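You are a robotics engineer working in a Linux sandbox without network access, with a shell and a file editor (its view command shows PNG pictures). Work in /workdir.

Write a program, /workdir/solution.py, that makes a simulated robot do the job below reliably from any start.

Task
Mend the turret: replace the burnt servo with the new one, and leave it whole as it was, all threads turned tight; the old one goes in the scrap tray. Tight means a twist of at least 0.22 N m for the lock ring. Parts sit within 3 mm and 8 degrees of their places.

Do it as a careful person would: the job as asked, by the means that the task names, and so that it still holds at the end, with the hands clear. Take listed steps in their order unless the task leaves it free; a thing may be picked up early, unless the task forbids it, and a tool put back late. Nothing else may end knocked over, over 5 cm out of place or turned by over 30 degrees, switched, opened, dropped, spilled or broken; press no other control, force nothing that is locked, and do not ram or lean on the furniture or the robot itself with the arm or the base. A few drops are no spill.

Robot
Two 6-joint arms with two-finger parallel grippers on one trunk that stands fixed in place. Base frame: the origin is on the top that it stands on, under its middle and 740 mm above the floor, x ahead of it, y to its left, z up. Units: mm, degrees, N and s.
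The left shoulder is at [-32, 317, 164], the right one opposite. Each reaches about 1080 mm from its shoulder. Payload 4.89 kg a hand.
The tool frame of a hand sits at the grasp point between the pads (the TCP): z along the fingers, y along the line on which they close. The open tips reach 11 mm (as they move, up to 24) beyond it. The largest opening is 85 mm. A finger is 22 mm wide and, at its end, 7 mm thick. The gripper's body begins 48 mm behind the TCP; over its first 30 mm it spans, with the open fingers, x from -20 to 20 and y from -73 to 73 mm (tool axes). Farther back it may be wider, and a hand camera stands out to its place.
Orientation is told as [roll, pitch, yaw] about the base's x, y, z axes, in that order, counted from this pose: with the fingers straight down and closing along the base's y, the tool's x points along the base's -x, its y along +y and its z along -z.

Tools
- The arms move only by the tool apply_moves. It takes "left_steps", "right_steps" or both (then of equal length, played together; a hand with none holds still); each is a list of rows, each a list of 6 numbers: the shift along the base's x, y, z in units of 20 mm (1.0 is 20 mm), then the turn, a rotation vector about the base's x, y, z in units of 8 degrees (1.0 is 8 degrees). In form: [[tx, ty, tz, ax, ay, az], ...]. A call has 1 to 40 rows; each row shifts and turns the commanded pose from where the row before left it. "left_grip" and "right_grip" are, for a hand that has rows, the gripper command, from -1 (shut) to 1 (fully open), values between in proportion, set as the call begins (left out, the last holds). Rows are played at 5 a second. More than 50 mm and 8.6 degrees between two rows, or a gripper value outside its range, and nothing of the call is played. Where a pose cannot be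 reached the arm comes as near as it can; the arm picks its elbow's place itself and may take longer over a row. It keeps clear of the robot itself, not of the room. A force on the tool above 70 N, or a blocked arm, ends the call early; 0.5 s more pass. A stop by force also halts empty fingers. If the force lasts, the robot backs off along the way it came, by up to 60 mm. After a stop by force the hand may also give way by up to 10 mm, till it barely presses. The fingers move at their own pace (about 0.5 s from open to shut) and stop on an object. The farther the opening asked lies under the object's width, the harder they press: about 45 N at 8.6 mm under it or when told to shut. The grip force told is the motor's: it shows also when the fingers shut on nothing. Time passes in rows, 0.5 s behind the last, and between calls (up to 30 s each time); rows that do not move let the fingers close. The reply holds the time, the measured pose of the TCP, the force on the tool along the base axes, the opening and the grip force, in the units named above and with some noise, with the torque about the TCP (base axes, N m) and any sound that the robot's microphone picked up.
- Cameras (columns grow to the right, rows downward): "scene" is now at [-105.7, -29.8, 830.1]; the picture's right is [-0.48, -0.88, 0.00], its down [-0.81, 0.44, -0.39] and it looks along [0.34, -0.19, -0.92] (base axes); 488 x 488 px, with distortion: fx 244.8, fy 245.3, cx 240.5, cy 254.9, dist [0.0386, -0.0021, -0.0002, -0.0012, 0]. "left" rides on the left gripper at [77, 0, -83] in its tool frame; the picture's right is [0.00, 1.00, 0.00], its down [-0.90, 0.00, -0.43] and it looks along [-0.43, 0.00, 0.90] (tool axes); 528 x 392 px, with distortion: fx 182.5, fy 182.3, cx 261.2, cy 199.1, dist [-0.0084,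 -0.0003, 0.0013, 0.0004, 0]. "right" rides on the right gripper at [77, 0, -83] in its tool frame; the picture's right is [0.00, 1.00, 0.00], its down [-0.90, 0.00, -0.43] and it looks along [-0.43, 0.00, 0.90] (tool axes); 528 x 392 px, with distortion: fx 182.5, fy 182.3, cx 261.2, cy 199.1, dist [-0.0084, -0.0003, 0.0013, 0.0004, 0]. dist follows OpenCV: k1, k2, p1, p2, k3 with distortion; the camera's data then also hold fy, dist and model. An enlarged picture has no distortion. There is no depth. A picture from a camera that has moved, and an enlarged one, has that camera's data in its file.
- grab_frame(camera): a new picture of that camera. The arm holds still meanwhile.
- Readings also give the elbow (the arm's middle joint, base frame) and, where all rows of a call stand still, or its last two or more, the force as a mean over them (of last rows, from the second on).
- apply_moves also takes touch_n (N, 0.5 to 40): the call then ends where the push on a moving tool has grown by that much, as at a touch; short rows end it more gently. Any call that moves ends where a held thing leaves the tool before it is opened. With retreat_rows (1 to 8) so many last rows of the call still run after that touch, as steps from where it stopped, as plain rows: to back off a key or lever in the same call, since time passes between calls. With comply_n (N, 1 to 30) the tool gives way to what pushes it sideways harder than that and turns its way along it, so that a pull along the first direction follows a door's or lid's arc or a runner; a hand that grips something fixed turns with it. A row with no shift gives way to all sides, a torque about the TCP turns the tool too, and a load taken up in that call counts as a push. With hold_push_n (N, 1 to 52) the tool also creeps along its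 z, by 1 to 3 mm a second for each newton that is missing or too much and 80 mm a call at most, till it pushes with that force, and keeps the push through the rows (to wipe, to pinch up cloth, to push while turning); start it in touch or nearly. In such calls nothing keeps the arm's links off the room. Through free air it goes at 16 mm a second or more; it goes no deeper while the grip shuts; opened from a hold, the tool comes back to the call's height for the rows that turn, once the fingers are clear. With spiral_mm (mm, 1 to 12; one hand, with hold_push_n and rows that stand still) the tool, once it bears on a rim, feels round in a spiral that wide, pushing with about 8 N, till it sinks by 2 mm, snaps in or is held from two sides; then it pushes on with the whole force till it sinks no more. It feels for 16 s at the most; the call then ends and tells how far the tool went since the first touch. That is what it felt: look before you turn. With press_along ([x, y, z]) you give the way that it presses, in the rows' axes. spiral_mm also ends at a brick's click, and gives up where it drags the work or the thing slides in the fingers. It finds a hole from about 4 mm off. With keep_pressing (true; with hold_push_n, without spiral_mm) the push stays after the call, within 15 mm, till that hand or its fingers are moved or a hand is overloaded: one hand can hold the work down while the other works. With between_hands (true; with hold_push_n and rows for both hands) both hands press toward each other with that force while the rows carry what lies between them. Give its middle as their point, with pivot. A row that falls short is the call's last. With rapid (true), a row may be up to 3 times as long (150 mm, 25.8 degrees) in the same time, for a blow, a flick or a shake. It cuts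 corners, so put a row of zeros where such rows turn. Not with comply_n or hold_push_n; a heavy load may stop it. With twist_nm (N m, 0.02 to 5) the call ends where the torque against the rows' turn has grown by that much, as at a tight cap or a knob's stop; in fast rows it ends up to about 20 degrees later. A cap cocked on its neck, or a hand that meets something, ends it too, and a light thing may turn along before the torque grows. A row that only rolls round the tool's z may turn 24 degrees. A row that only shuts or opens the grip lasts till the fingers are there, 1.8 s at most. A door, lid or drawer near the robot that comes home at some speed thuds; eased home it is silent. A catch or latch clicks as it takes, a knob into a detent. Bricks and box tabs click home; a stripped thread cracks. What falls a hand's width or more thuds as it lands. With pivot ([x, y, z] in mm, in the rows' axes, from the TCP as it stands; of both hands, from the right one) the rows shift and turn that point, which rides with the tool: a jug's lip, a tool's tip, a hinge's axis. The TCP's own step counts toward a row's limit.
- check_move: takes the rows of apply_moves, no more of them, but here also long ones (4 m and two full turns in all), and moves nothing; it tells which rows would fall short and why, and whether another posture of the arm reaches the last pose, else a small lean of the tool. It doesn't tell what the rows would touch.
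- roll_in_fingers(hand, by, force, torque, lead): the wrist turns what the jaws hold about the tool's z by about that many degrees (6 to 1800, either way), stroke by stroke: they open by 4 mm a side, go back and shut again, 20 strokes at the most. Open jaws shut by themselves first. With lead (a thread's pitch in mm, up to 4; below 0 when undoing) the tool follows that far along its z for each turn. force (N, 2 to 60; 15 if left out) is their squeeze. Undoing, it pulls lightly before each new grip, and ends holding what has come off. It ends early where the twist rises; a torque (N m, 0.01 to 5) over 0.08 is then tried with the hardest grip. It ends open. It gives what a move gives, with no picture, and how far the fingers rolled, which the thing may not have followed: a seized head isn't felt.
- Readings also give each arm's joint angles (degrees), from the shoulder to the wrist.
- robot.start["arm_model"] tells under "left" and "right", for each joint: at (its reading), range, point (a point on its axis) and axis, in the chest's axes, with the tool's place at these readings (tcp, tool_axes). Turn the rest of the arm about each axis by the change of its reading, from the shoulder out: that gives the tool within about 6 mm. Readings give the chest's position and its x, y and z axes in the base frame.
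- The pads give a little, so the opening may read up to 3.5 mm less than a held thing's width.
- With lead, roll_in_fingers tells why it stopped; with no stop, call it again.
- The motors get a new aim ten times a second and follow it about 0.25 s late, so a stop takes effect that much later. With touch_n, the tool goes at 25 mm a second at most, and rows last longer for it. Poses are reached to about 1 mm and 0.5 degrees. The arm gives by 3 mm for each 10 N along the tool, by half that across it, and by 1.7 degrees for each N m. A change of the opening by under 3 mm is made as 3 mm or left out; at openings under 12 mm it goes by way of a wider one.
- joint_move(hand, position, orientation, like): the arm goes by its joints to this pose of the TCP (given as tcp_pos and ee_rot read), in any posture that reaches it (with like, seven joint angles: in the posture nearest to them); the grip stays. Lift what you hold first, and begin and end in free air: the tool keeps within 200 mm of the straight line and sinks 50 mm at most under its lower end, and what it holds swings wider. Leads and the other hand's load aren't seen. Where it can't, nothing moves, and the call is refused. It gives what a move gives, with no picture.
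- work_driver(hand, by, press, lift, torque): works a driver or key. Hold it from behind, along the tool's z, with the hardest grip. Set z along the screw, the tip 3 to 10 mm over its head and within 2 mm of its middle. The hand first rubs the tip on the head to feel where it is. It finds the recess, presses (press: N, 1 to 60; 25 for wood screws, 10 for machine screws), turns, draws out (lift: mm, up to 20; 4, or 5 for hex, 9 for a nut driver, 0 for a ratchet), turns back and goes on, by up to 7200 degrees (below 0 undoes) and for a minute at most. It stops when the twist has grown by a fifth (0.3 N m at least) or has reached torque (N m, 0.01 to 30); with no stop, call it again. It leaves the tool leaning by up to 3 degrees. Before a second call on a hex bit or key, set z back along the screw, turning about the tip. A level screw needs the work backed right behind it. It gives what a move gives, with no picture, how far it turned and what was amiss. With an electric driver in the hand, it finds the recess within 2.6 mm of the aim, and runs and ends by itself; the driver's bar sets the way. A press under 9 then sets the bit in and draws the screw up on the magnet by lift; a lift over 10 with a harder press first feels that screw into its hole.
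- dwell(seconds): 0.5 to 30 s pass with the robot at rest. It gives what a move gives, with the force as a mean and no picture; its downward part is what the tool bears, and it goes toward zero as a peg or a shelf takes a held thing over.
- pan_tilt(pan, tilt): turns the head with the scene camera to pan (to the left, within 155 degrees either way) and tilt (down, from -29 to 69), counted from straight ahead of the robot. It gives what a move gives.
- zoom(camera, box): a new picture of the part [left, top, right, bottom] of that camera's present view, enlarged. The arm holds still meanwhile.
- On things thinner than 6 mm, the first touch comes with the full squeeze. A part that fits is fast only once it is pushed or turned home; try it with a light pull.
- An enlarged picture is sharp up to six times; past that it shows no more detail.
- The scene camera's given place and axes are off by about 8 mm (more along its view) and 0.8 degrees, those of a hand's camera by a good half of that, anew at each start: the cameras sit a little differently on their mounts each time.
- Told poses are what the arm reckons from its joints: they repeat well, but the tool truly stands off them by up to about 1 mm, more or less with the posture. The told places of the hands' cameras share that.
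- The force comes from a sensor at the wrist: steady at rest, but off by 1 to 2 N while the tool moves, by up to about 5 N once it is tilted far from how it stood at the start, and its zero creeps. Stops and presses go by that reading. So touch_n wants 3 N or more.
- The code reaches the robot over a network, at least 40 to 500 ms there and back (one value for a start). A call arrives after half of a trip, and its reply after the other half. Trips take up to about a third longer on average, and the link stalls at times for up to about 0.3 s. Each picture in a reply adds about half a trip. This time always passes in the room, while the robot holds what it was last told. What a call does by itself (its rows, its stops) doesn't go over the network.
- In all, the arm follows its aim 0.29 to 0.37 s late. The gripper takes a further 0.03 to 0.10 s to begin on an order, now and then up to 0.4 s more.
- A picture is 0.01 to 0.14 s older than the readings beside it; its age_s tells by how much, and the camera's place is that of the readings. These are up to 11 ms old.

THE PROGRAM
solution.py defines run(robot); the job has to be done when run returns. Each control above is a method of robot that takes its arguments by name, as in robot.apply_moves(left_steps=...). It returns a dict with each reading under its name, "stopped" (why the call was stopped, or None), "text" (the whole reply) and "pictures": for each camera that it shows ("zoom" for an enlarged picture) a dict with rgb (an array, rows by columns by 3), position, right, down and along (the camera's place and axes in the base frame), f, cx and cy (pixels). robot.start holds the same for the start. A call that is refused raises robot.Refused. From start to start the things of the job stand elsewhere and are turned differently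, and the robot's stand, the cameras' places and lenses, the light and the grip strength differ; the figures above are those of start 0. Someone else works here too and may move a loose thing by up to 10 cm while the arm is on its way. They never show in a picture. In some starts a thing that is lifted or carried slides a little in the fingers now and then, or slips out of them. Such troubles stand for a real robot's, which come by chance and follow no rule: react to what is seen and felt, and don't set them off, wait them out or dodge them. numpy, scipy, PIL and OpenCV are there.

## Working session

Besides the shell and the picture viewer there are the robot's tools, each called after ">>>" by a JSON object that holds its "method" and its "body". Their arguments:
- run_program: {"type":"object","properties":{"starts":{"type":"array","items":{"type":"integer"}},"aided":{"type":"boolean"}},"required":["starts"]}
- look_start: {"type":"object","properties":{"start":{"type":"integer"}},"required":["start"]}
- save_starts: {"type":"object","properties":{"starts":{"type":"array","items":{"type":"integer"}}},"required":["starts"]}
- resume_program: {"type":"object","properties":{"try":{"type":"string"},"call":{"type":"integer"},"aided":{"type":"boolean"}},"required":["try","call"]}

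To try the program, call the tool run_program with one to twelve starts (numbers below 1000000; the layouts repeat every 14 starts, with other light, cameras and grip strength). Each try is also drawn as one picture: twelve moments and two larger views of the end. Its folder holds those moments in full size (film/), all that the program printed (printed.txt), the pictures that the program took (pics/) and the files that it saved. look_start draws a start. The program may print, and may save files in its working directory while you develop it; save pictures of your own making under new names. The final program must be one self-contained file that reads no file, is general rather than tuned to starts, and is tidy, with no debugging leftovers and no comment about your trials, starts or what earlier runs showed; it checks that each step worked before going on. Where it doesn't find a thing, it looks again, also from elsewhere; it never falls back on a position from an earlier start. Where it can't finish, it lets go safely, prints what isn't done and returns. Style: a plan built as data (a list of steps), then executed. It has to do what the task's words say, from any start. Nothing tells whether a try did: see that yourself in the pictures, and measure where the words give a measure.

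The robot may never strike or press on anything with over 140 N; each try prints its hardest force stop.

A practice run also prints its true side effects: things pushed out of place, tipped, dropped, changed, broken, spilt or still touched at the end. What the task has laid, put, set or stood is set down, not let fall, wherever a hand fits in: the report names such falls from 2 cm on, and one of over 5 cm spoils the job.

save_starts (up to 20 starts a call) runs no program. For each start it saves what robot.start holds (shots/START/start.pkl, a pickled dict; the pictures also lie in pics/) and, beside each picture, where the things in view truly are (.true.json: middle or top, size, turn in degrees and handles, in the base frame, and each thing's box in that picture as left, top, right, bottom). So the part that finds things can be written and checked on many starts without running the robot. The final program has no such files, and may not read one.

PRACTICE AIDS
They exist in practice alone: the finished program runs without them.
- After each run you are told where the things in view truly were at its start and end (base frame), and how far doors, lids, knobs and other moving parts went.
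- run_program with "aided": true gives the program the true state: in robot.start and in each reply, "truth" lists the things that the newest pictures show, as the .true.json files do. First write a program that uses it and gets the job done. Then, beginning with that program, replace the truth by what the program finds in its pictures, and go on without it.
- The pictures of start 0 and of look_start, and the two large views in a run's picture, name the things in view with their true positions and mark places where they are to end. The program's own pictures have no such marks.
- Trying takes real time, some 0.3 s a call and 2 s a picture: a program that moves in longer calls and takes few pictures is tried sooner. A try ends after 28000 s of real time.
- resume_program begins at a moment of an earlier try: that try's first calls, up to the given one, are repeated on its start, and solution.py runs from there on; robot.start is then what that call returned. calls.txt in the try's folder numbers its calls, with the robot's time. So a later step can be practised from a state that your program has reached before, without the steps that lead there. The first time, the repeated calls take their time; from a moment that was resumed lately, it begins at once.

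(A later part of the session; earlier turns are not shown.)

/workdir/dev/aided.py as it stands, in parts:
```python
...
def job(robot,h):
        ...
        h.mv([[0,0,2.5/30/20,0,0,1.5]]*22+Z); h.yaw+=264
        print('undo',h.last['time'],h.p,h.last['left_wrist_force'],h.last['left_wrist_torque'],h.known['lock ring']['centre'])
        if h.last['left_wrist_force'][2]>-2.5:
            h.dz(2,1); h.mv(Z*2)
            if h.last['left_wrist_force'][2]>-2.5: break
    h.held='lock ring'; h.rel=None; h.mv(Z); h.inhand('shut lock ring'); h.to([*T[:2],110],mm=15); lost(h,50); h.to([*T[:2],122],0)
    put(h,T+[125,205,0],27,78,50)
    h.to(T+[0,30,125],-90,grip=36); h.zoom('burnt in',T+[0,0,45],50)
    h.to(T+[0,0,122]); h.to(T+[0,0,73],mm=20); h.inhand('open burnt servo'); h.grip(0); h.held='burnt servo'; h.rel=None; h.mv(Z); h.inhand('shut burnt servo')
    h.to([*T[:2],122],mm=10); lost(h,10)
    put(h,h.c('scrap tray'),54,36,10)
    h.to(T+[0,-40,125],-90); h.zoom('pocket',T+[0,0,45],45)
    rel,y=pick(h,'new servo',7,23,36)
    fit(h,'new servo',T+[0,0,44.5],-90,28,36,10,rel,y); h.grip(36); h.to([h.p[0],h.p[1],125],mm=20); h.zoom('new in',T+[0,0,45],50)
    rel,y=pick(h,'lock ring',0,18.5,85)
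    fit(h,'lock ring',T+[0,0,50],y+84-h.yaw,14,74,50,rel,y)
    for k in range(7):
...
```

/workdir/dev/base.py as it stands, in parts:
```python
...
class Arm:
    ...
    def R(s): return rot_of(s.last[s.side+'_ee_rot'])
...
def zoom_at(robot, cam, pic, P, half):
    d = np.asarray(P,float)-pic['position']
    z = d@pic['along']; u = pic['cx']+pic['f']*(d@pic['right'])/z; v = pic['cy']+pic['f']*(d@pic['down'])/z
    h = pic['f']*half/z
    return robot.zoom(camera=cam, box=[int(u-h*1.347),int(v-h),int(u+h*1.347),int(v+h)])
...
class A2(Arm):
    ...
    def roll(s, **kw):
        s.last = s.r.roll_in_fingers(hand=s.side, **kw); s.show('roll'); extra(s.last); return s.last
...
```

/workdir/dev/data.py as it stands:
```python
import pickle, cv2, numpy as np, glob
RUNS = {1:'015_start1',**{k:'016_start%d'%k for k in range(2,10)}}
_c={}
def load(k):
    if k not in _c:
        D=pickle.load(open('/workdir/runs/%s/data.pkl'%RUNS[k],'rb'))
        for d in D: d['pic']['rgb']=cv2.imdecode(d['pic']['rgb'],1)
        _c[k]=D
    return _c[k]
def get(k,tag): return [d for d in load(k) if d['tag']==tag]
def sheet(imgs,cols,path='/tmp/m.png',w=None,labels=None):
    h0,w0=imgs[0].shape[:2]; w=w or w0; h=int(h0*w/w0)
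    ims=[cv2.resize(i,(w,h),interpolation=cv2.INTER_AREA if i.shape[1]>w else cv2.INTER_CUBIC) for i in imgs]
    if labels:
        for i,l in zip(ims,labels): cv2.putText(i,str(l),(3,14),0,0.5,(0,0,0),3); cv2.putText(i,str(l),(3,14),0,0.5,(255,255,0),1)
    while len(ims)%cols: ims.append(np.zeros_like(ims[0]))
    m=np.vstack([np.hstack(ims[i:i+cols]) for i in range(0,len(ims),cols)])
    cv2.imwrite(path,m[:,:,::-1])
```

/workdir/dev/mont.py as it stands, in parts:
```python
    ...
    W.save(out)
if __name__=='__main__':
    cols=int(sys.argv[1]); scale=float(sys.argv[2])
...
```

View /tmp/m.png

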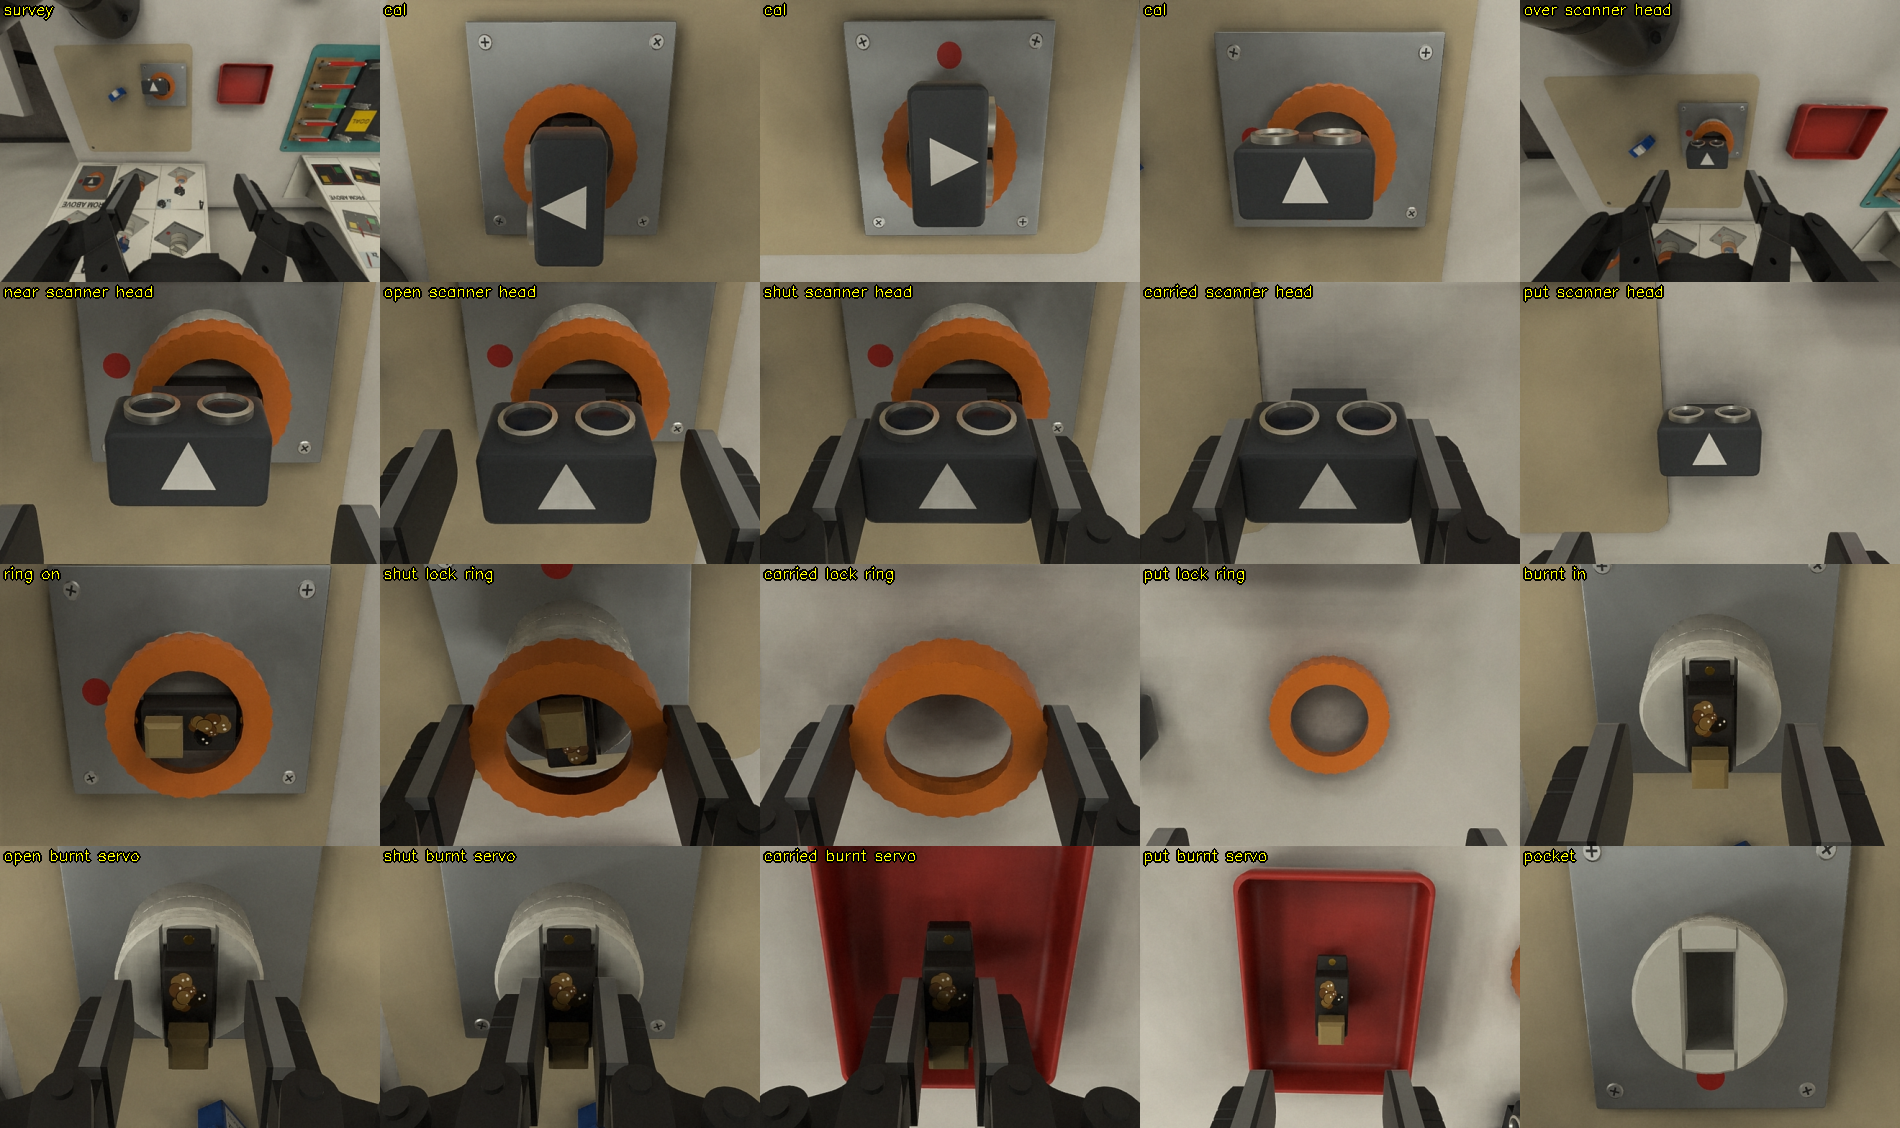

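View /tmp/m2.png

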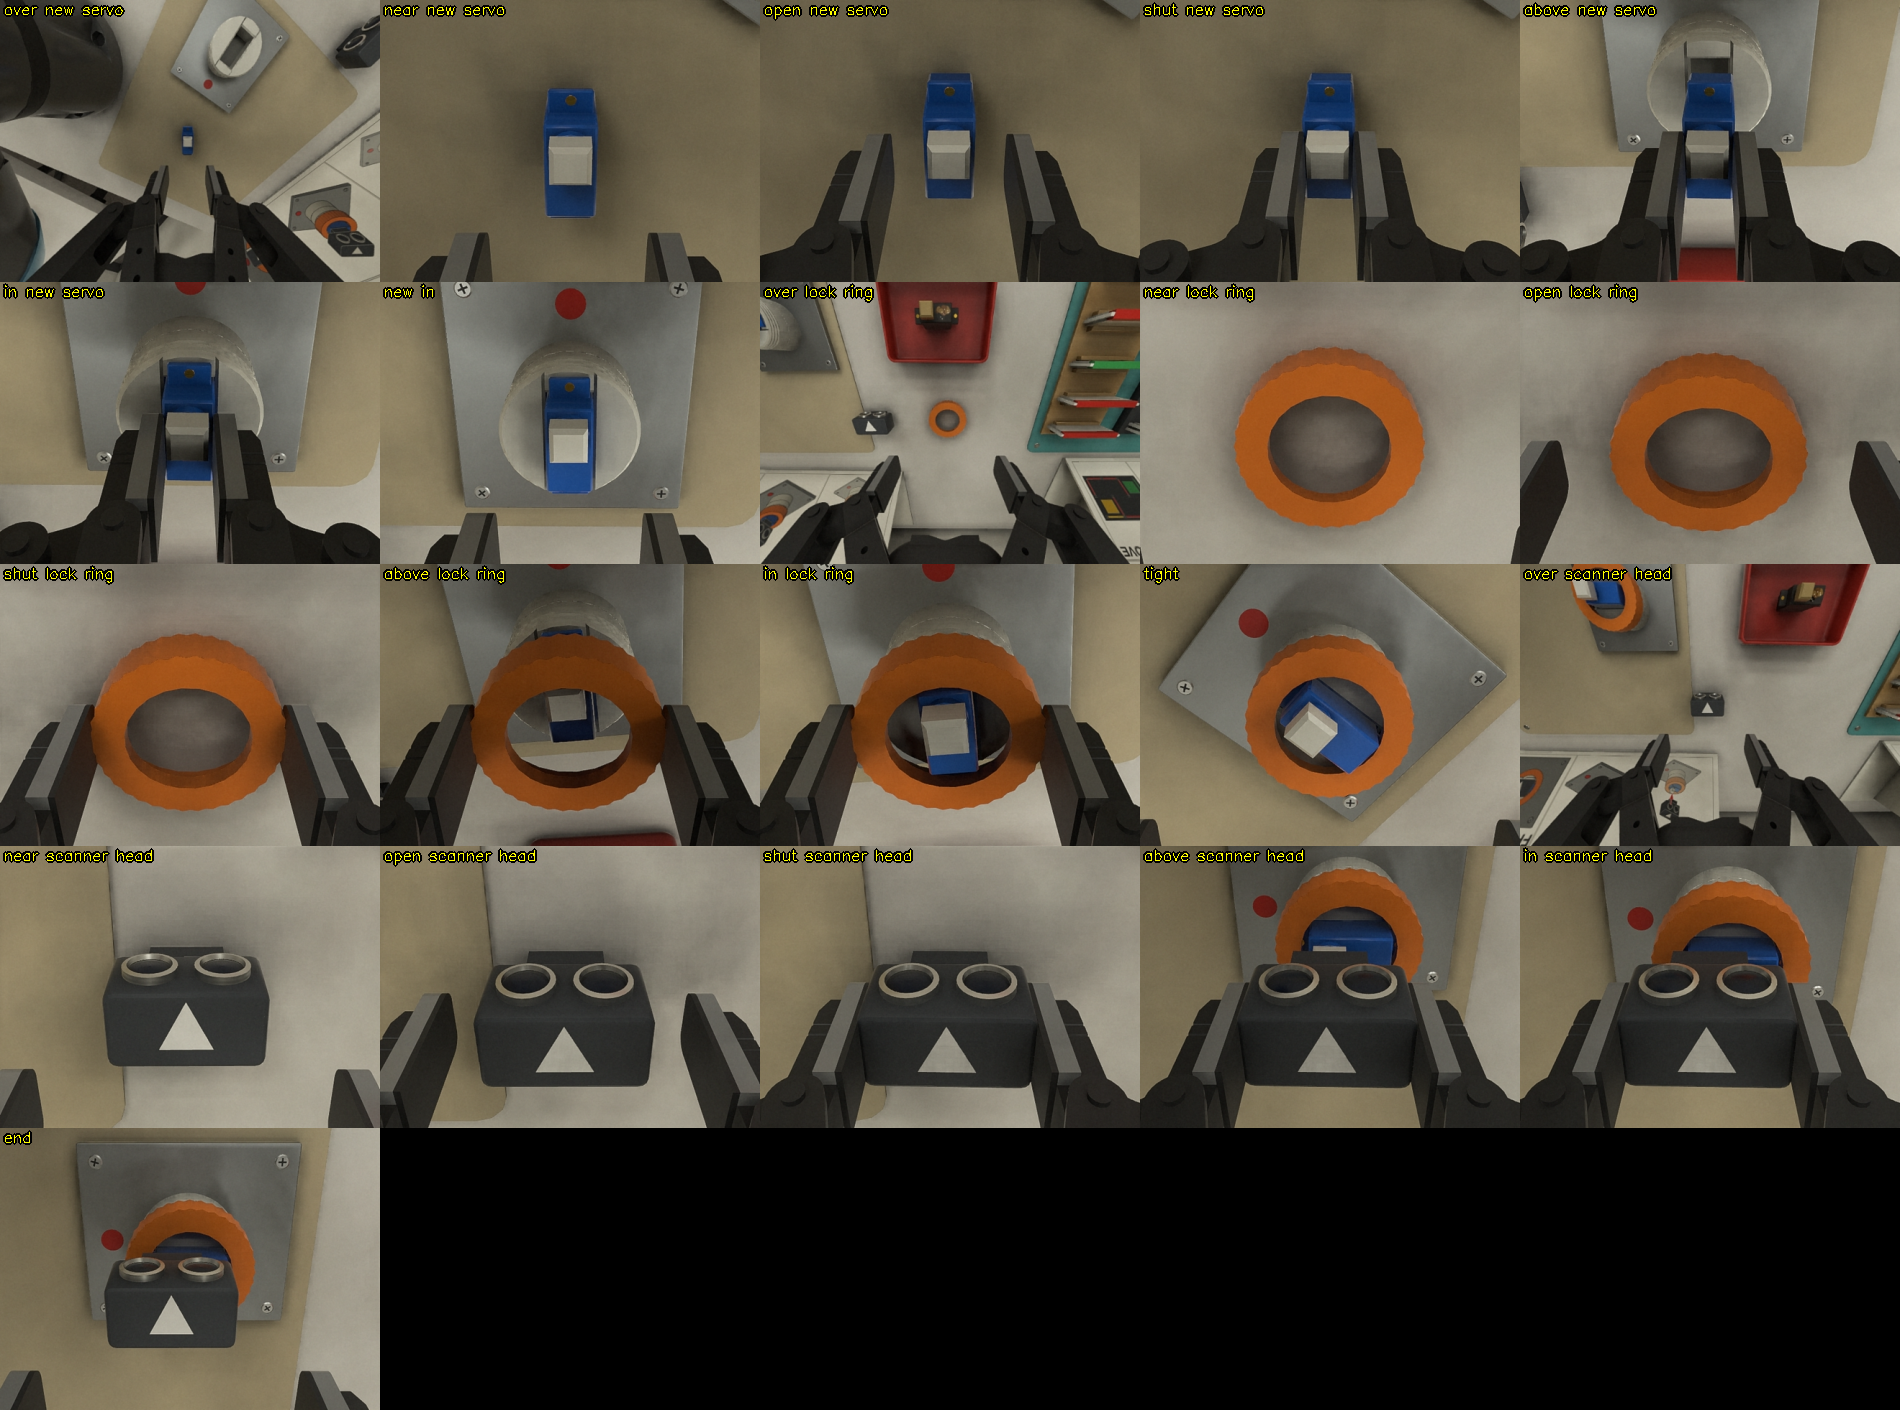

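```bash
cd /workdir; cat > /tmp/a.py <<'E'
import sys; sys.path.insert(0,'dev')
from data import *
def proj(pic,P):
    d=P-pic['position']; z=d@pic['along']; x=d@pic['right']/z; y=d@pic['down']/z
    if 'dist' in pic:
        k1,k2,p1,p2,k3=pic['dist']; r=x*x+y*y; s=1+k1*r+k2*r*r
        x,y=x*s+2*p1*x*y+p2*(r+2*x*x), y*s+p1*(r+2*y*y)+2*p2*x*y
    return np.stack([pic['cx']+pic['f']*x,pic['cy']+pic.get('fy',pic['f'])*y],-1)
X,Y=np.meshgrid(np.arange(650,-50,-2.),np.arange(200,-650,-2.),indexing='ij')
P=np.stack([X,Y,0*X],-1)
ims=[];lab=[]
for tag in('scene','survey'):
  for k in (1,2,4,5,6,7,8,9):
    pic=get(k,tag)[0]['pic']; uv=proj(pic,P).astype(np.float32)
    im=cv2.remap(pic['rgb'],uv[...,0],uv[...,1],cv2.INTER_LINEAR)
    for x in range(0,700,100): cv2.putText(im,str(x),(0,(650-x)//2),0,.35,(0,255,0))
    for y in range(-600,200,100): cv2.putText(im,str(y),((200-y)//2,345),0,.35,(0,255,0))
    ims.append(im); lab.append('%s %d'%(tag,k))
sheet(ims,4,labels=lab)
E
python3 /tmp/a.py
```

```text
(no output)
```

View /tmp/m.png

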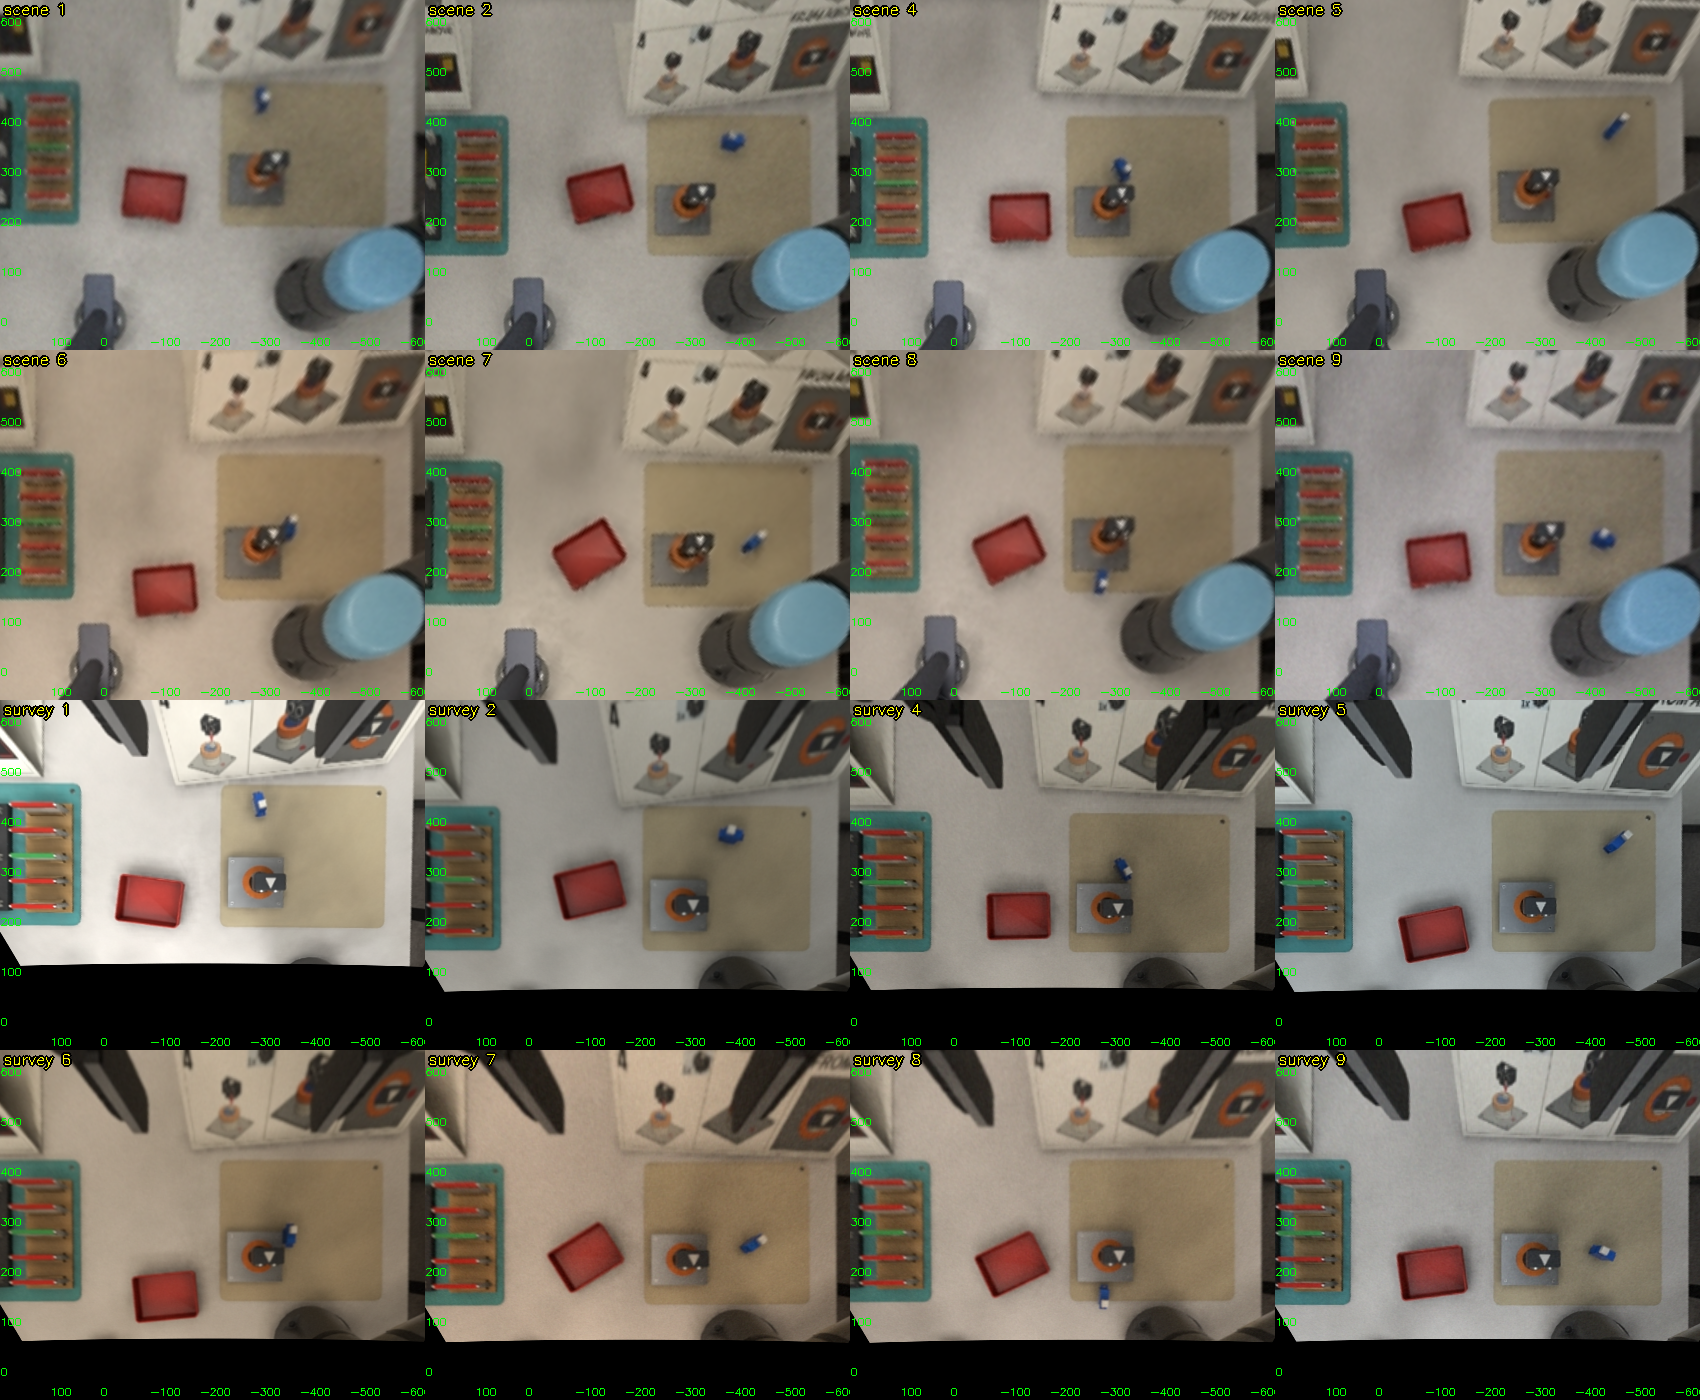

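```bash
cd /workdir; ls runs/004_start0/pics/*.png; python3 -c "
import json
t=json.load(open('shots/3/pics/000_scene.true.json')) if __import__('os').path.exists('shots/3/pics/000_scene.true.json') else None
print(str(t)[:1800])"; ls shots/3 shots/3/pics; cat > /tmp/a.py <<'E'
import sys; sys.path.insert(0,'dev')
from data import *
ims=[cv2.imread(f)[:,:,::-1].copy() for f in sorted(glob.glob('runs/004_start0/pics/*zoom*.png'))]
ims=[i for i in ims if i.shape[1]==528]
ims+=[get(4,'lost scanner head')[1]['pic']['rgb'],get(9,'lost scanner head')[1]['pic']['rgb']]
sheet(ims,4,w=470,labels=range(len(ims)))
E
python3 /tmp/a.py
```

```text
runs/004_start0/pics/000_left.png
runs/004_start0/pics/000_right.png
runs/004_start0/pics/000_scene.png
runs/004_start0/pics/002_scene.png
runs/004_start0/pics/005_scene.png
runs/004_start0/pics/007_scene.png
runs/004_start0/pics/008_zoom.png
runs/004_start0/pics/010_left.png
runs/004_start0/pics/011_zoom.png
runs/004_start0/pics/012_left.png
runs/004_start0/pics/014_left.png
runs/004_start0/pics/016_zoom.png
runs/004_start0/pics/018_left.png
runs/004_start0/pics/019_zoom.png
runs/004_start0/pics/020_left.png
runs/004_start0/pics/021_zoom.png
runs/004_start0/pics/025_left.png
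runs/004_start0/pics/026_zoom.png
runs/004_start0/pics/027_left.png
runs/004_start0/pics/028_zoom.png
runs/004_start0/pics/033_left.png
runs/004_start0/pics/034_zoom.png
{'time_s': 0.0, 'things': [{'name': 'new servo', 'centre': [254.0, -425.0, 24.0], 'size': [46.0, 16.0, 44.0], 'yaw': 123.0, 'tilt': 0, 'foot_top_z': [2.0, 46.0]}, {'name': 'scanner head', 'centre': [233.0, -313.0, 75.0], 'size': [48.0, 29.0, 34.0], 'yaw': -90.0, 'tilt': 0, 'foot_top_z': [58.0, 92.0]}, {'name': 'lock ring', 'centre': [235.0, -305.0, 42.0], 'size': [59.0, 59.0, 14.0], 'yaw': -90.0, 'tilt': 0, 'foot_top_z': [35.0, 49.0], 'box': [228, 225, 233, 235]}, {'name': 'burnt servo', 'centre': [235.0, -305.0, 44.0], 'size': [46.0, 16.0, 44.0], 'yaw': -90.0, 'tilt': 0, 'foot_top_z': [23.0, 66.0]}, {'name': 'scrap tray', 'top': [232.0, -110.0, 4.0], 'size': [108.0, 78.0], 'yaw': -91.0}, {'name': 'leaflet', 'centre': [568.0, -402.0, 133.0], 'size': [420.0, 193.0, 265.0], 'yaw': -91.0, 'tilt': 0, 'foot_top_z': [0.0, 265.0], 'box': [147, 111, 229, 215]}, {'name': 'red-topped wall', 'centre': [372.0, 104.0, 23.0], 'size': [84.0, 8.0, 32.0], 'yaw': -90.0, 'tilt': 0, 'foot_top_z': [7.0, 39.0], 'box': [137, 257, 156, 271]}, {'name': 'red-topped wall', 'centre': [326.0, 104.0, 23.0], 'size': [84.0, 8.0, 32.0], 'yaw': -90.0, 'tilt': 0, 'foot_top_z': [7.0, 39.0], 'box': [142, 264, 162, 278]}, {'name': 'green-topped wall', 'centre': [280.0, 104.0, 23.0], 'size': [84.0, 8.0, 32.0], 'yaw': -90.0, 'tilt': 0, 'foot_top_z': [7.0, 39.0], 'box': [148, 271, 167, 286]}, {'name': 'leaflet', 'centre': [537.0, 330.0, 133.0], 'size': [420.0, 193.0, 265.0], 'yaw': -90.0, 'tilt': 0, 'foot_top_z': [0.0, 265.0], 'box': [-15, 200, 137, 305]}]}
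shots/3:
pics
start.pkl

shots/3/pics:
000_left.json
000_left.png
000_left.true.json
000_right.json
000_right.png
000_right.true.json
000_scene.json
000_scene.png
000_scene.true.json
```

View /tmp/m.png

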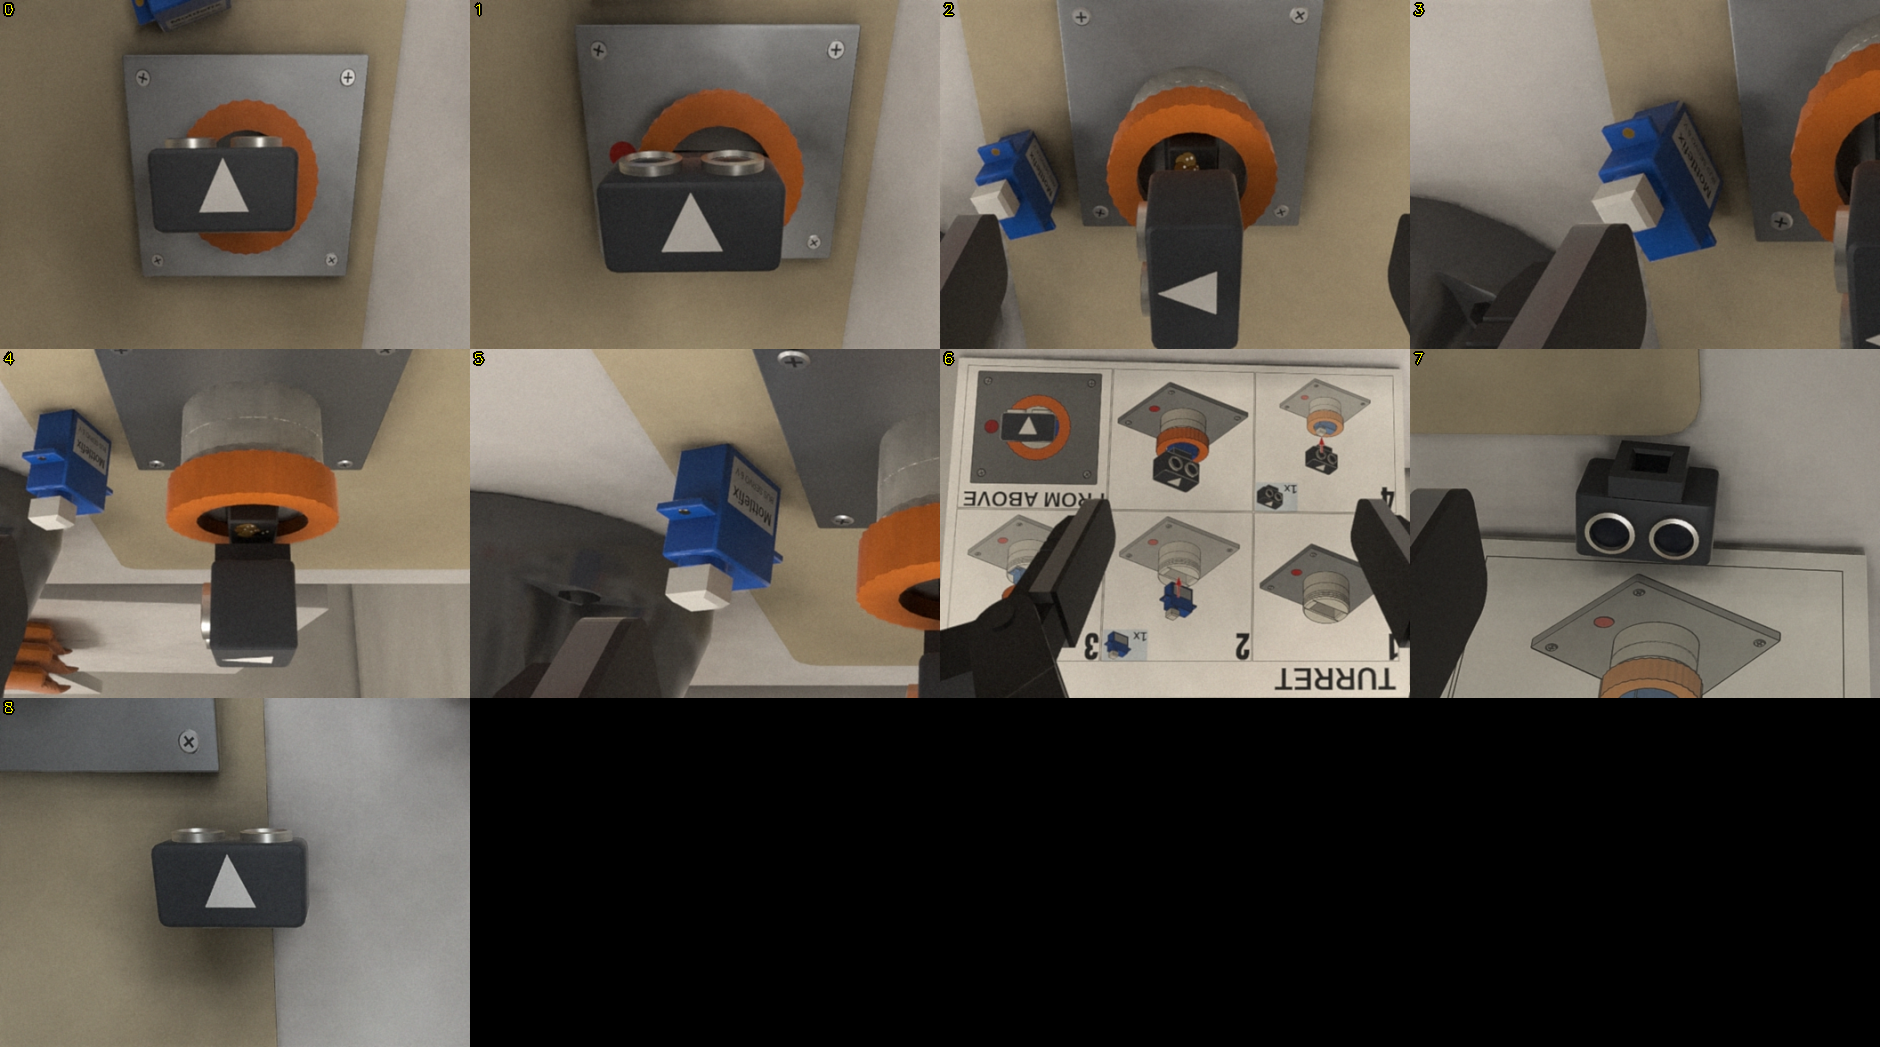

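```bash
mkdir -p /workdir/dev/src; cd /workdir; cat > dev/v0.py <<'E'
import itertools
from collections import namedtuple
import cv2, numpy as np
from scipy.optimize import least_squares
from scipy.spatial.transform import Rotation
X, Y, Z = np.eye(3)
def turn(axis, degrees): return Rotation.from_rotvec(np.asarray(axis, float) * degrees, degrees=True).as_matrix()
def frame(position=(0,0,0), rotation=np.eye(3)):
    m=np.eye(4); m[:3,:3]=rotation; m[:3,3]=position; return m
def carry(pose, points): return points @ pose[:3,:3].T + pose[:3,3]
inv=np.linalg.inv
Solid = namedtuple('Solid','points shade face',defaults=(1.0,np.zeros(3)))
def block(x,y,z,radius=0.0):
    low,high=np.array([x,y,z],float).T
    corners=np.array(list(itertools.product((-1,1),repeat=3)))
    points=(low+high)/2+corners*((high-low)/2-radius)
    if not radius: return points
    ways=np.array(list(itertools.product((0,1),repeat=3))[1:]); ways=ways/np.linalg.norm(ways,axis=1)[:,None]
    return (points[:,None]+radius*corners[:,None]*ways).reshape(-1,3)
def drum(x,y,z,radius):
    a=np.radians(np.arange(0,360,18))
    return np.array([[e,y+radius*np.cos(t),z+radius*np.sin(t)] for e in x for t in a])
def tube(inner,outer,z):
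    return [Solid(np.array([[r*np.cos(a),r*np.sin(a),h] for a in np.radians([s-0.2,s+15.2]) for r in (inner,outer) for h in z])) for s in range(0,360,15)]
def head_shape(d):
    t,zc,cx,cy,r,tip,base,half,ey,ez,er,el,lr=d
    s=[Solid(block((-t,t),(-24,24),(zc,34),r)),Solid(block((-cx,cx),(-cy,cy),(0,zc+1))),
       Solid(np.array([[-tip,0,34],[base,half,34],[base,-half,34]]),0.,Z)]
    for y in(-ey,ey): s+=[Solid(drum((-t,-el),y,ez,er),.5,-X),Solid(drum((-el,),y,ez,er),0.,-X),Solid(drum((-el,),y,ez,lr),1.,-X)]
    return s
HEAD_D=[12,8,11,11,2,9,7,7.5,11,21,8.3,15.4,6.5]
def servo_shape(d):
    L,top,t0,t1,tw,sx,sh,sb,lx,l0,l1,r=d
    s=[Solid(block((-L,L),(-8,8),(0,top),r)),Solid(block((-23,23),(-tw,tw),(t0,t1))),
       Solid(np.vstack([block((sx-sh,sx+sh),(-sh,sh),(top,44-sb)),block((sx-sh+sb,sx+sh-sb),(-sh+sb,sh-sb),(44,44))]),0.,Z)]
    for y in(-1,1): s.append(Solid(block((-lx,lx),(8*y,8*y),(l0,l1)),.5,y*Y))
    return s
SERVO_D=[16,33,20.5,23.5,7.5,8,6.4,1,12,4,19,1]
def ring_shape(d):
    ro,ri,rs,zf=d
    return tube(ri,ro,(zf,14))+tube(rs,ro,(0,zf))
RING_D=[29.3,19,26,11]
def tint(rgb,colour):
    r,g,b=cv2.split(cv2.GaussianBlur(rgb.astype(np.float32),(0,0),0.8)+4)
    if colour=='blue': v=((b-r)/(b+r)-0.15)/0.5
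    elif colour=='orange': v=(np.minimum((g-b)/(g+b),1.8*(r-g)/(r+g))-0.2)/0.3
    elif colour=='red': v=((r-g)/(r+g)-abs(g-b)/(g+b)-0.1)/0.3
    else:
        m=np.maximum(np.maximum(r,g),b); v=np.log(np.percentile(m,80)/m)/1.0
    return np.clip(v,0,1).astype(np.float32)
def tip_of(w): return float(np.interp(w,[0,16,48,59,70,85],[24.4,24.4,21.4,19.2,16.4,11]))
def gripper(w):
    h=w/2; tip=tip_of(w)
    one=[np.vstack([block((-12,12),(h-1,h+8),(tip+1,tip+1)),block((-12.5,12.5),(h-1,h+17),(tip-14,tip-40))]),
         np.vstack([block((-15,15),(h+2,h+21),(tip-33,tip-40)),block((-21,21),(5,h+36),(-48,-70))])]
    return [Solid(p*[1,s,1]) for p in one for s in(1,-1)]+[Solid(block((-39,39),(-39,39),(-48,-66)))]
class View:
    def __init__(s,picture,mount=np.eye(4),tool=None,opening=0):
        s.rgb=picture['rgb']; s.told=frame(picture['position'],np.column_stack([picture[k] for k in('right','down','along')]))
        s.pose=s.told@mount; s.focal=np.array([picture['f'],picture.get('fy',picture['f'])]); s.centre=np.array([picture['cx'],picture['cy']])
        s.dist=np.array(picture.get('dist',np.zeros(5)),float); s.tool=tool; s.opening=opening; s.tints={}
        s.update()
    def update(s):
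        s.clear=np.ones(s.rgb.shape[:2],np.float32)
        if s.tool is not None: s.clear-=s.draw(gripper(s.opening),s.tool)
    def project(s,points,pose=None):
        pose=s.pose if pose is None else pose
        c=(points-pose[:3,3])@pose[:3,:3]; x,y=(c[...,:2]/np.maximum(c[...,2:],1)).T
        k1,k2,p1,p2,_=s.dist; r=np.minimum(x*x+y*y,6); k=1+k1*r+k2*r*r
        return np.array([x*k+2*p1*x*y+p2*(r+2*x*x),y*k+p1*(r+2*y*y)+2*p2*x*y]).T*s.focal+s.centre
    def tint(s,c):
        if c not in s.tints: s.tints[c]=tint(s.rgb,c)
        return s.tints[c]
    def outlines(s,shape,pose):
        eye=carry(inv(pose),s.pose[:3,3])
        order=sorted(range(len(shape)),key=lambda i:(i+1)*np.sign(eye@shape[i].face-(shape[i].points@shape[i].face).min()))
        for i in order:
            pixels=s.project(carry(pose,shape[i].points)); hull=cv2.convexHull(pixels.astype(np.float32),returnPoints=False)[:,0]
            yield shape[i].points[hull],pixels[hull],shape[i].shade
    def draw(s,shape,pose):
        im=np.zeros(s.rgb.shape[:2],np.float32)
        for _,px,shade in s.outlines(shape,pose): cv2.fillConvexPoly(im,np.round(px*16).astype(np.int32),shade,shift=4)
        return im
    def match(s,shape,colour,pose,reach):
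        outs=[o for o in s.outlines(shape,pose) if len(o[0])>2]; pts=[];nrm=[]
        for p,px,_ in outs:
            d=np.roll(px,-1,0)-px; l=np.linalg.norm(d,axis=1)+1e-9; c=np.cumsum(l); at=np.arange(2,c[-1],4.); i=np.searchsorted(c,at)
            t=(1-(c[i]-at)/l[i])[:,None]; pts.append(p[i]*(1-t)+np.roll(p,-1,0)[i]*t); nrm.append(d[i][:,::-1]*[1,-1]/l[i][:,None])
        pts=np.vstack(pts); nrm=np.vstack(nrm); px=s.project(carry(pose,pts))
        probes=np.vstack([px+0.3*nrm,px-0.3*nrm]); shade=np.zeros(len(probes))
        for _,q,sh in outs:
            n=(np.roll(q,-1,0)-q)[:,::-1]*[1,-1]
            shade[(probes@n.T<=(q*n).sum(1)).all(1)]=sh
        step=shade[:len(px)]-shade[len(px):]
        keep=abs(step)>0.9; pts,px,nrm=pts[keep],px[keep],nrm[keep]*np.sign(step[keep])[:,None]
        off=np.arange(-reach-1.5,reach+1.6,0.5); line=(px[:,None]+off[:,None]*nrm[:,None]).astype(np.float32)
        prof=cv2.remap(s.tint(colour),line,None,cv2.INTER_LINEAR,borderMode=cv2.BORDER_REPLICATE); clear=cv2.remap(s.clear,line,None,cv2.INTER_NEAREST)
        rise=(prof[:,4:]-prof[:,:-4])*clear[:,4:]*clear[:,:-4]; off=off[2:-2]
        best=(rise*np.exp(-(off/reach)**2/2))[:,1:-1].argmax(1)+1; k=np.arange(len(px)); a,b,c=rise[k,best-1],rise[k,best],rise[k,best+1]
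        shift=off[best]+0.5*np.clip((a-c)/(2*np.minimum(a-2*b+c,-1e-6)),-1,1)
        seen=clear[:,len(off)//2-1:len(off)//2+6].all(1); good=seen&(b>0.12)
        return pts[good],nrm[good],((px+shift[:,None]*nrm)*nrm).sum(1)[good],seen.sum()
E
cat > dev/t0.py <<'E'
import sys; sys.path.insert(0,'dev')
from data import *; from v0 import *
def tpose(d,name):
    t=d['truth'][name]; c=np.array(t['centre'],float); y=t['yaw']
    if name=='scanner head': R=turn(Z,y+90); return frame(c+R@[1.7,0,-17],R)
    if name=='lock ring': return frame(c-[0,0,7])
    return frame(c-[0,0,22],turn(Z,y))
def view(d,mount=np.eye(4)): return View(d['pic'],mount,frame(d['p'],d['R']),d['w'])
def overlay(v,shape,colour,pose,reach=3,base=None):
    im=v.rgb.copy() if base is None else base
    for c in cv2.findContours((v.clear>0.5).astype(np.uint8),cv2.RETR_LIST,cv2.CHAIN_APPROX_NONE)[0]: cv2.drawContours(im,[c],-1,(255,255,0),1)
    m=v.draw(shape,pose)
    for c in cv2.findContours((m>0.75).astype(np.uint8),cv2.RETR_LIST,cv2.CHAIN_APPROX_NONE)[0]: cv2.drawContours(im,[c],-1,(255,0,255),1)
    p,n,t,_=v.match(shape,colour,pose,reach); px=v.project(carry(pose,p)); q=px+(t-(px*n).sum(1))[:,None]*n
    for a in q.round().astype(int): cv2.circle(im,tuple(int(x) for x in a),1,(0,255,0),-1)
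    return im
if __name__=='__main__':
    ims=[]
    for k in (1,2,7,8):
        for tag,c in (('cal','dark'),('above scanner head','dark'),('near scanner head','dark'),('shut burnt servo','dark'),('above lock ring','orange'),('above new servo','blue')):
            d=get(k,tag)[-1]; v=view(d); ims.append(np.repeat((v.tint(c)*255).astype(np.uint8)[...,None],3,2)); ims[-1][v.clear<.5,2]//=3
    sheet(ims,6,w=320)
E
python3 dev/t0.py
```

```text
(no output)
```

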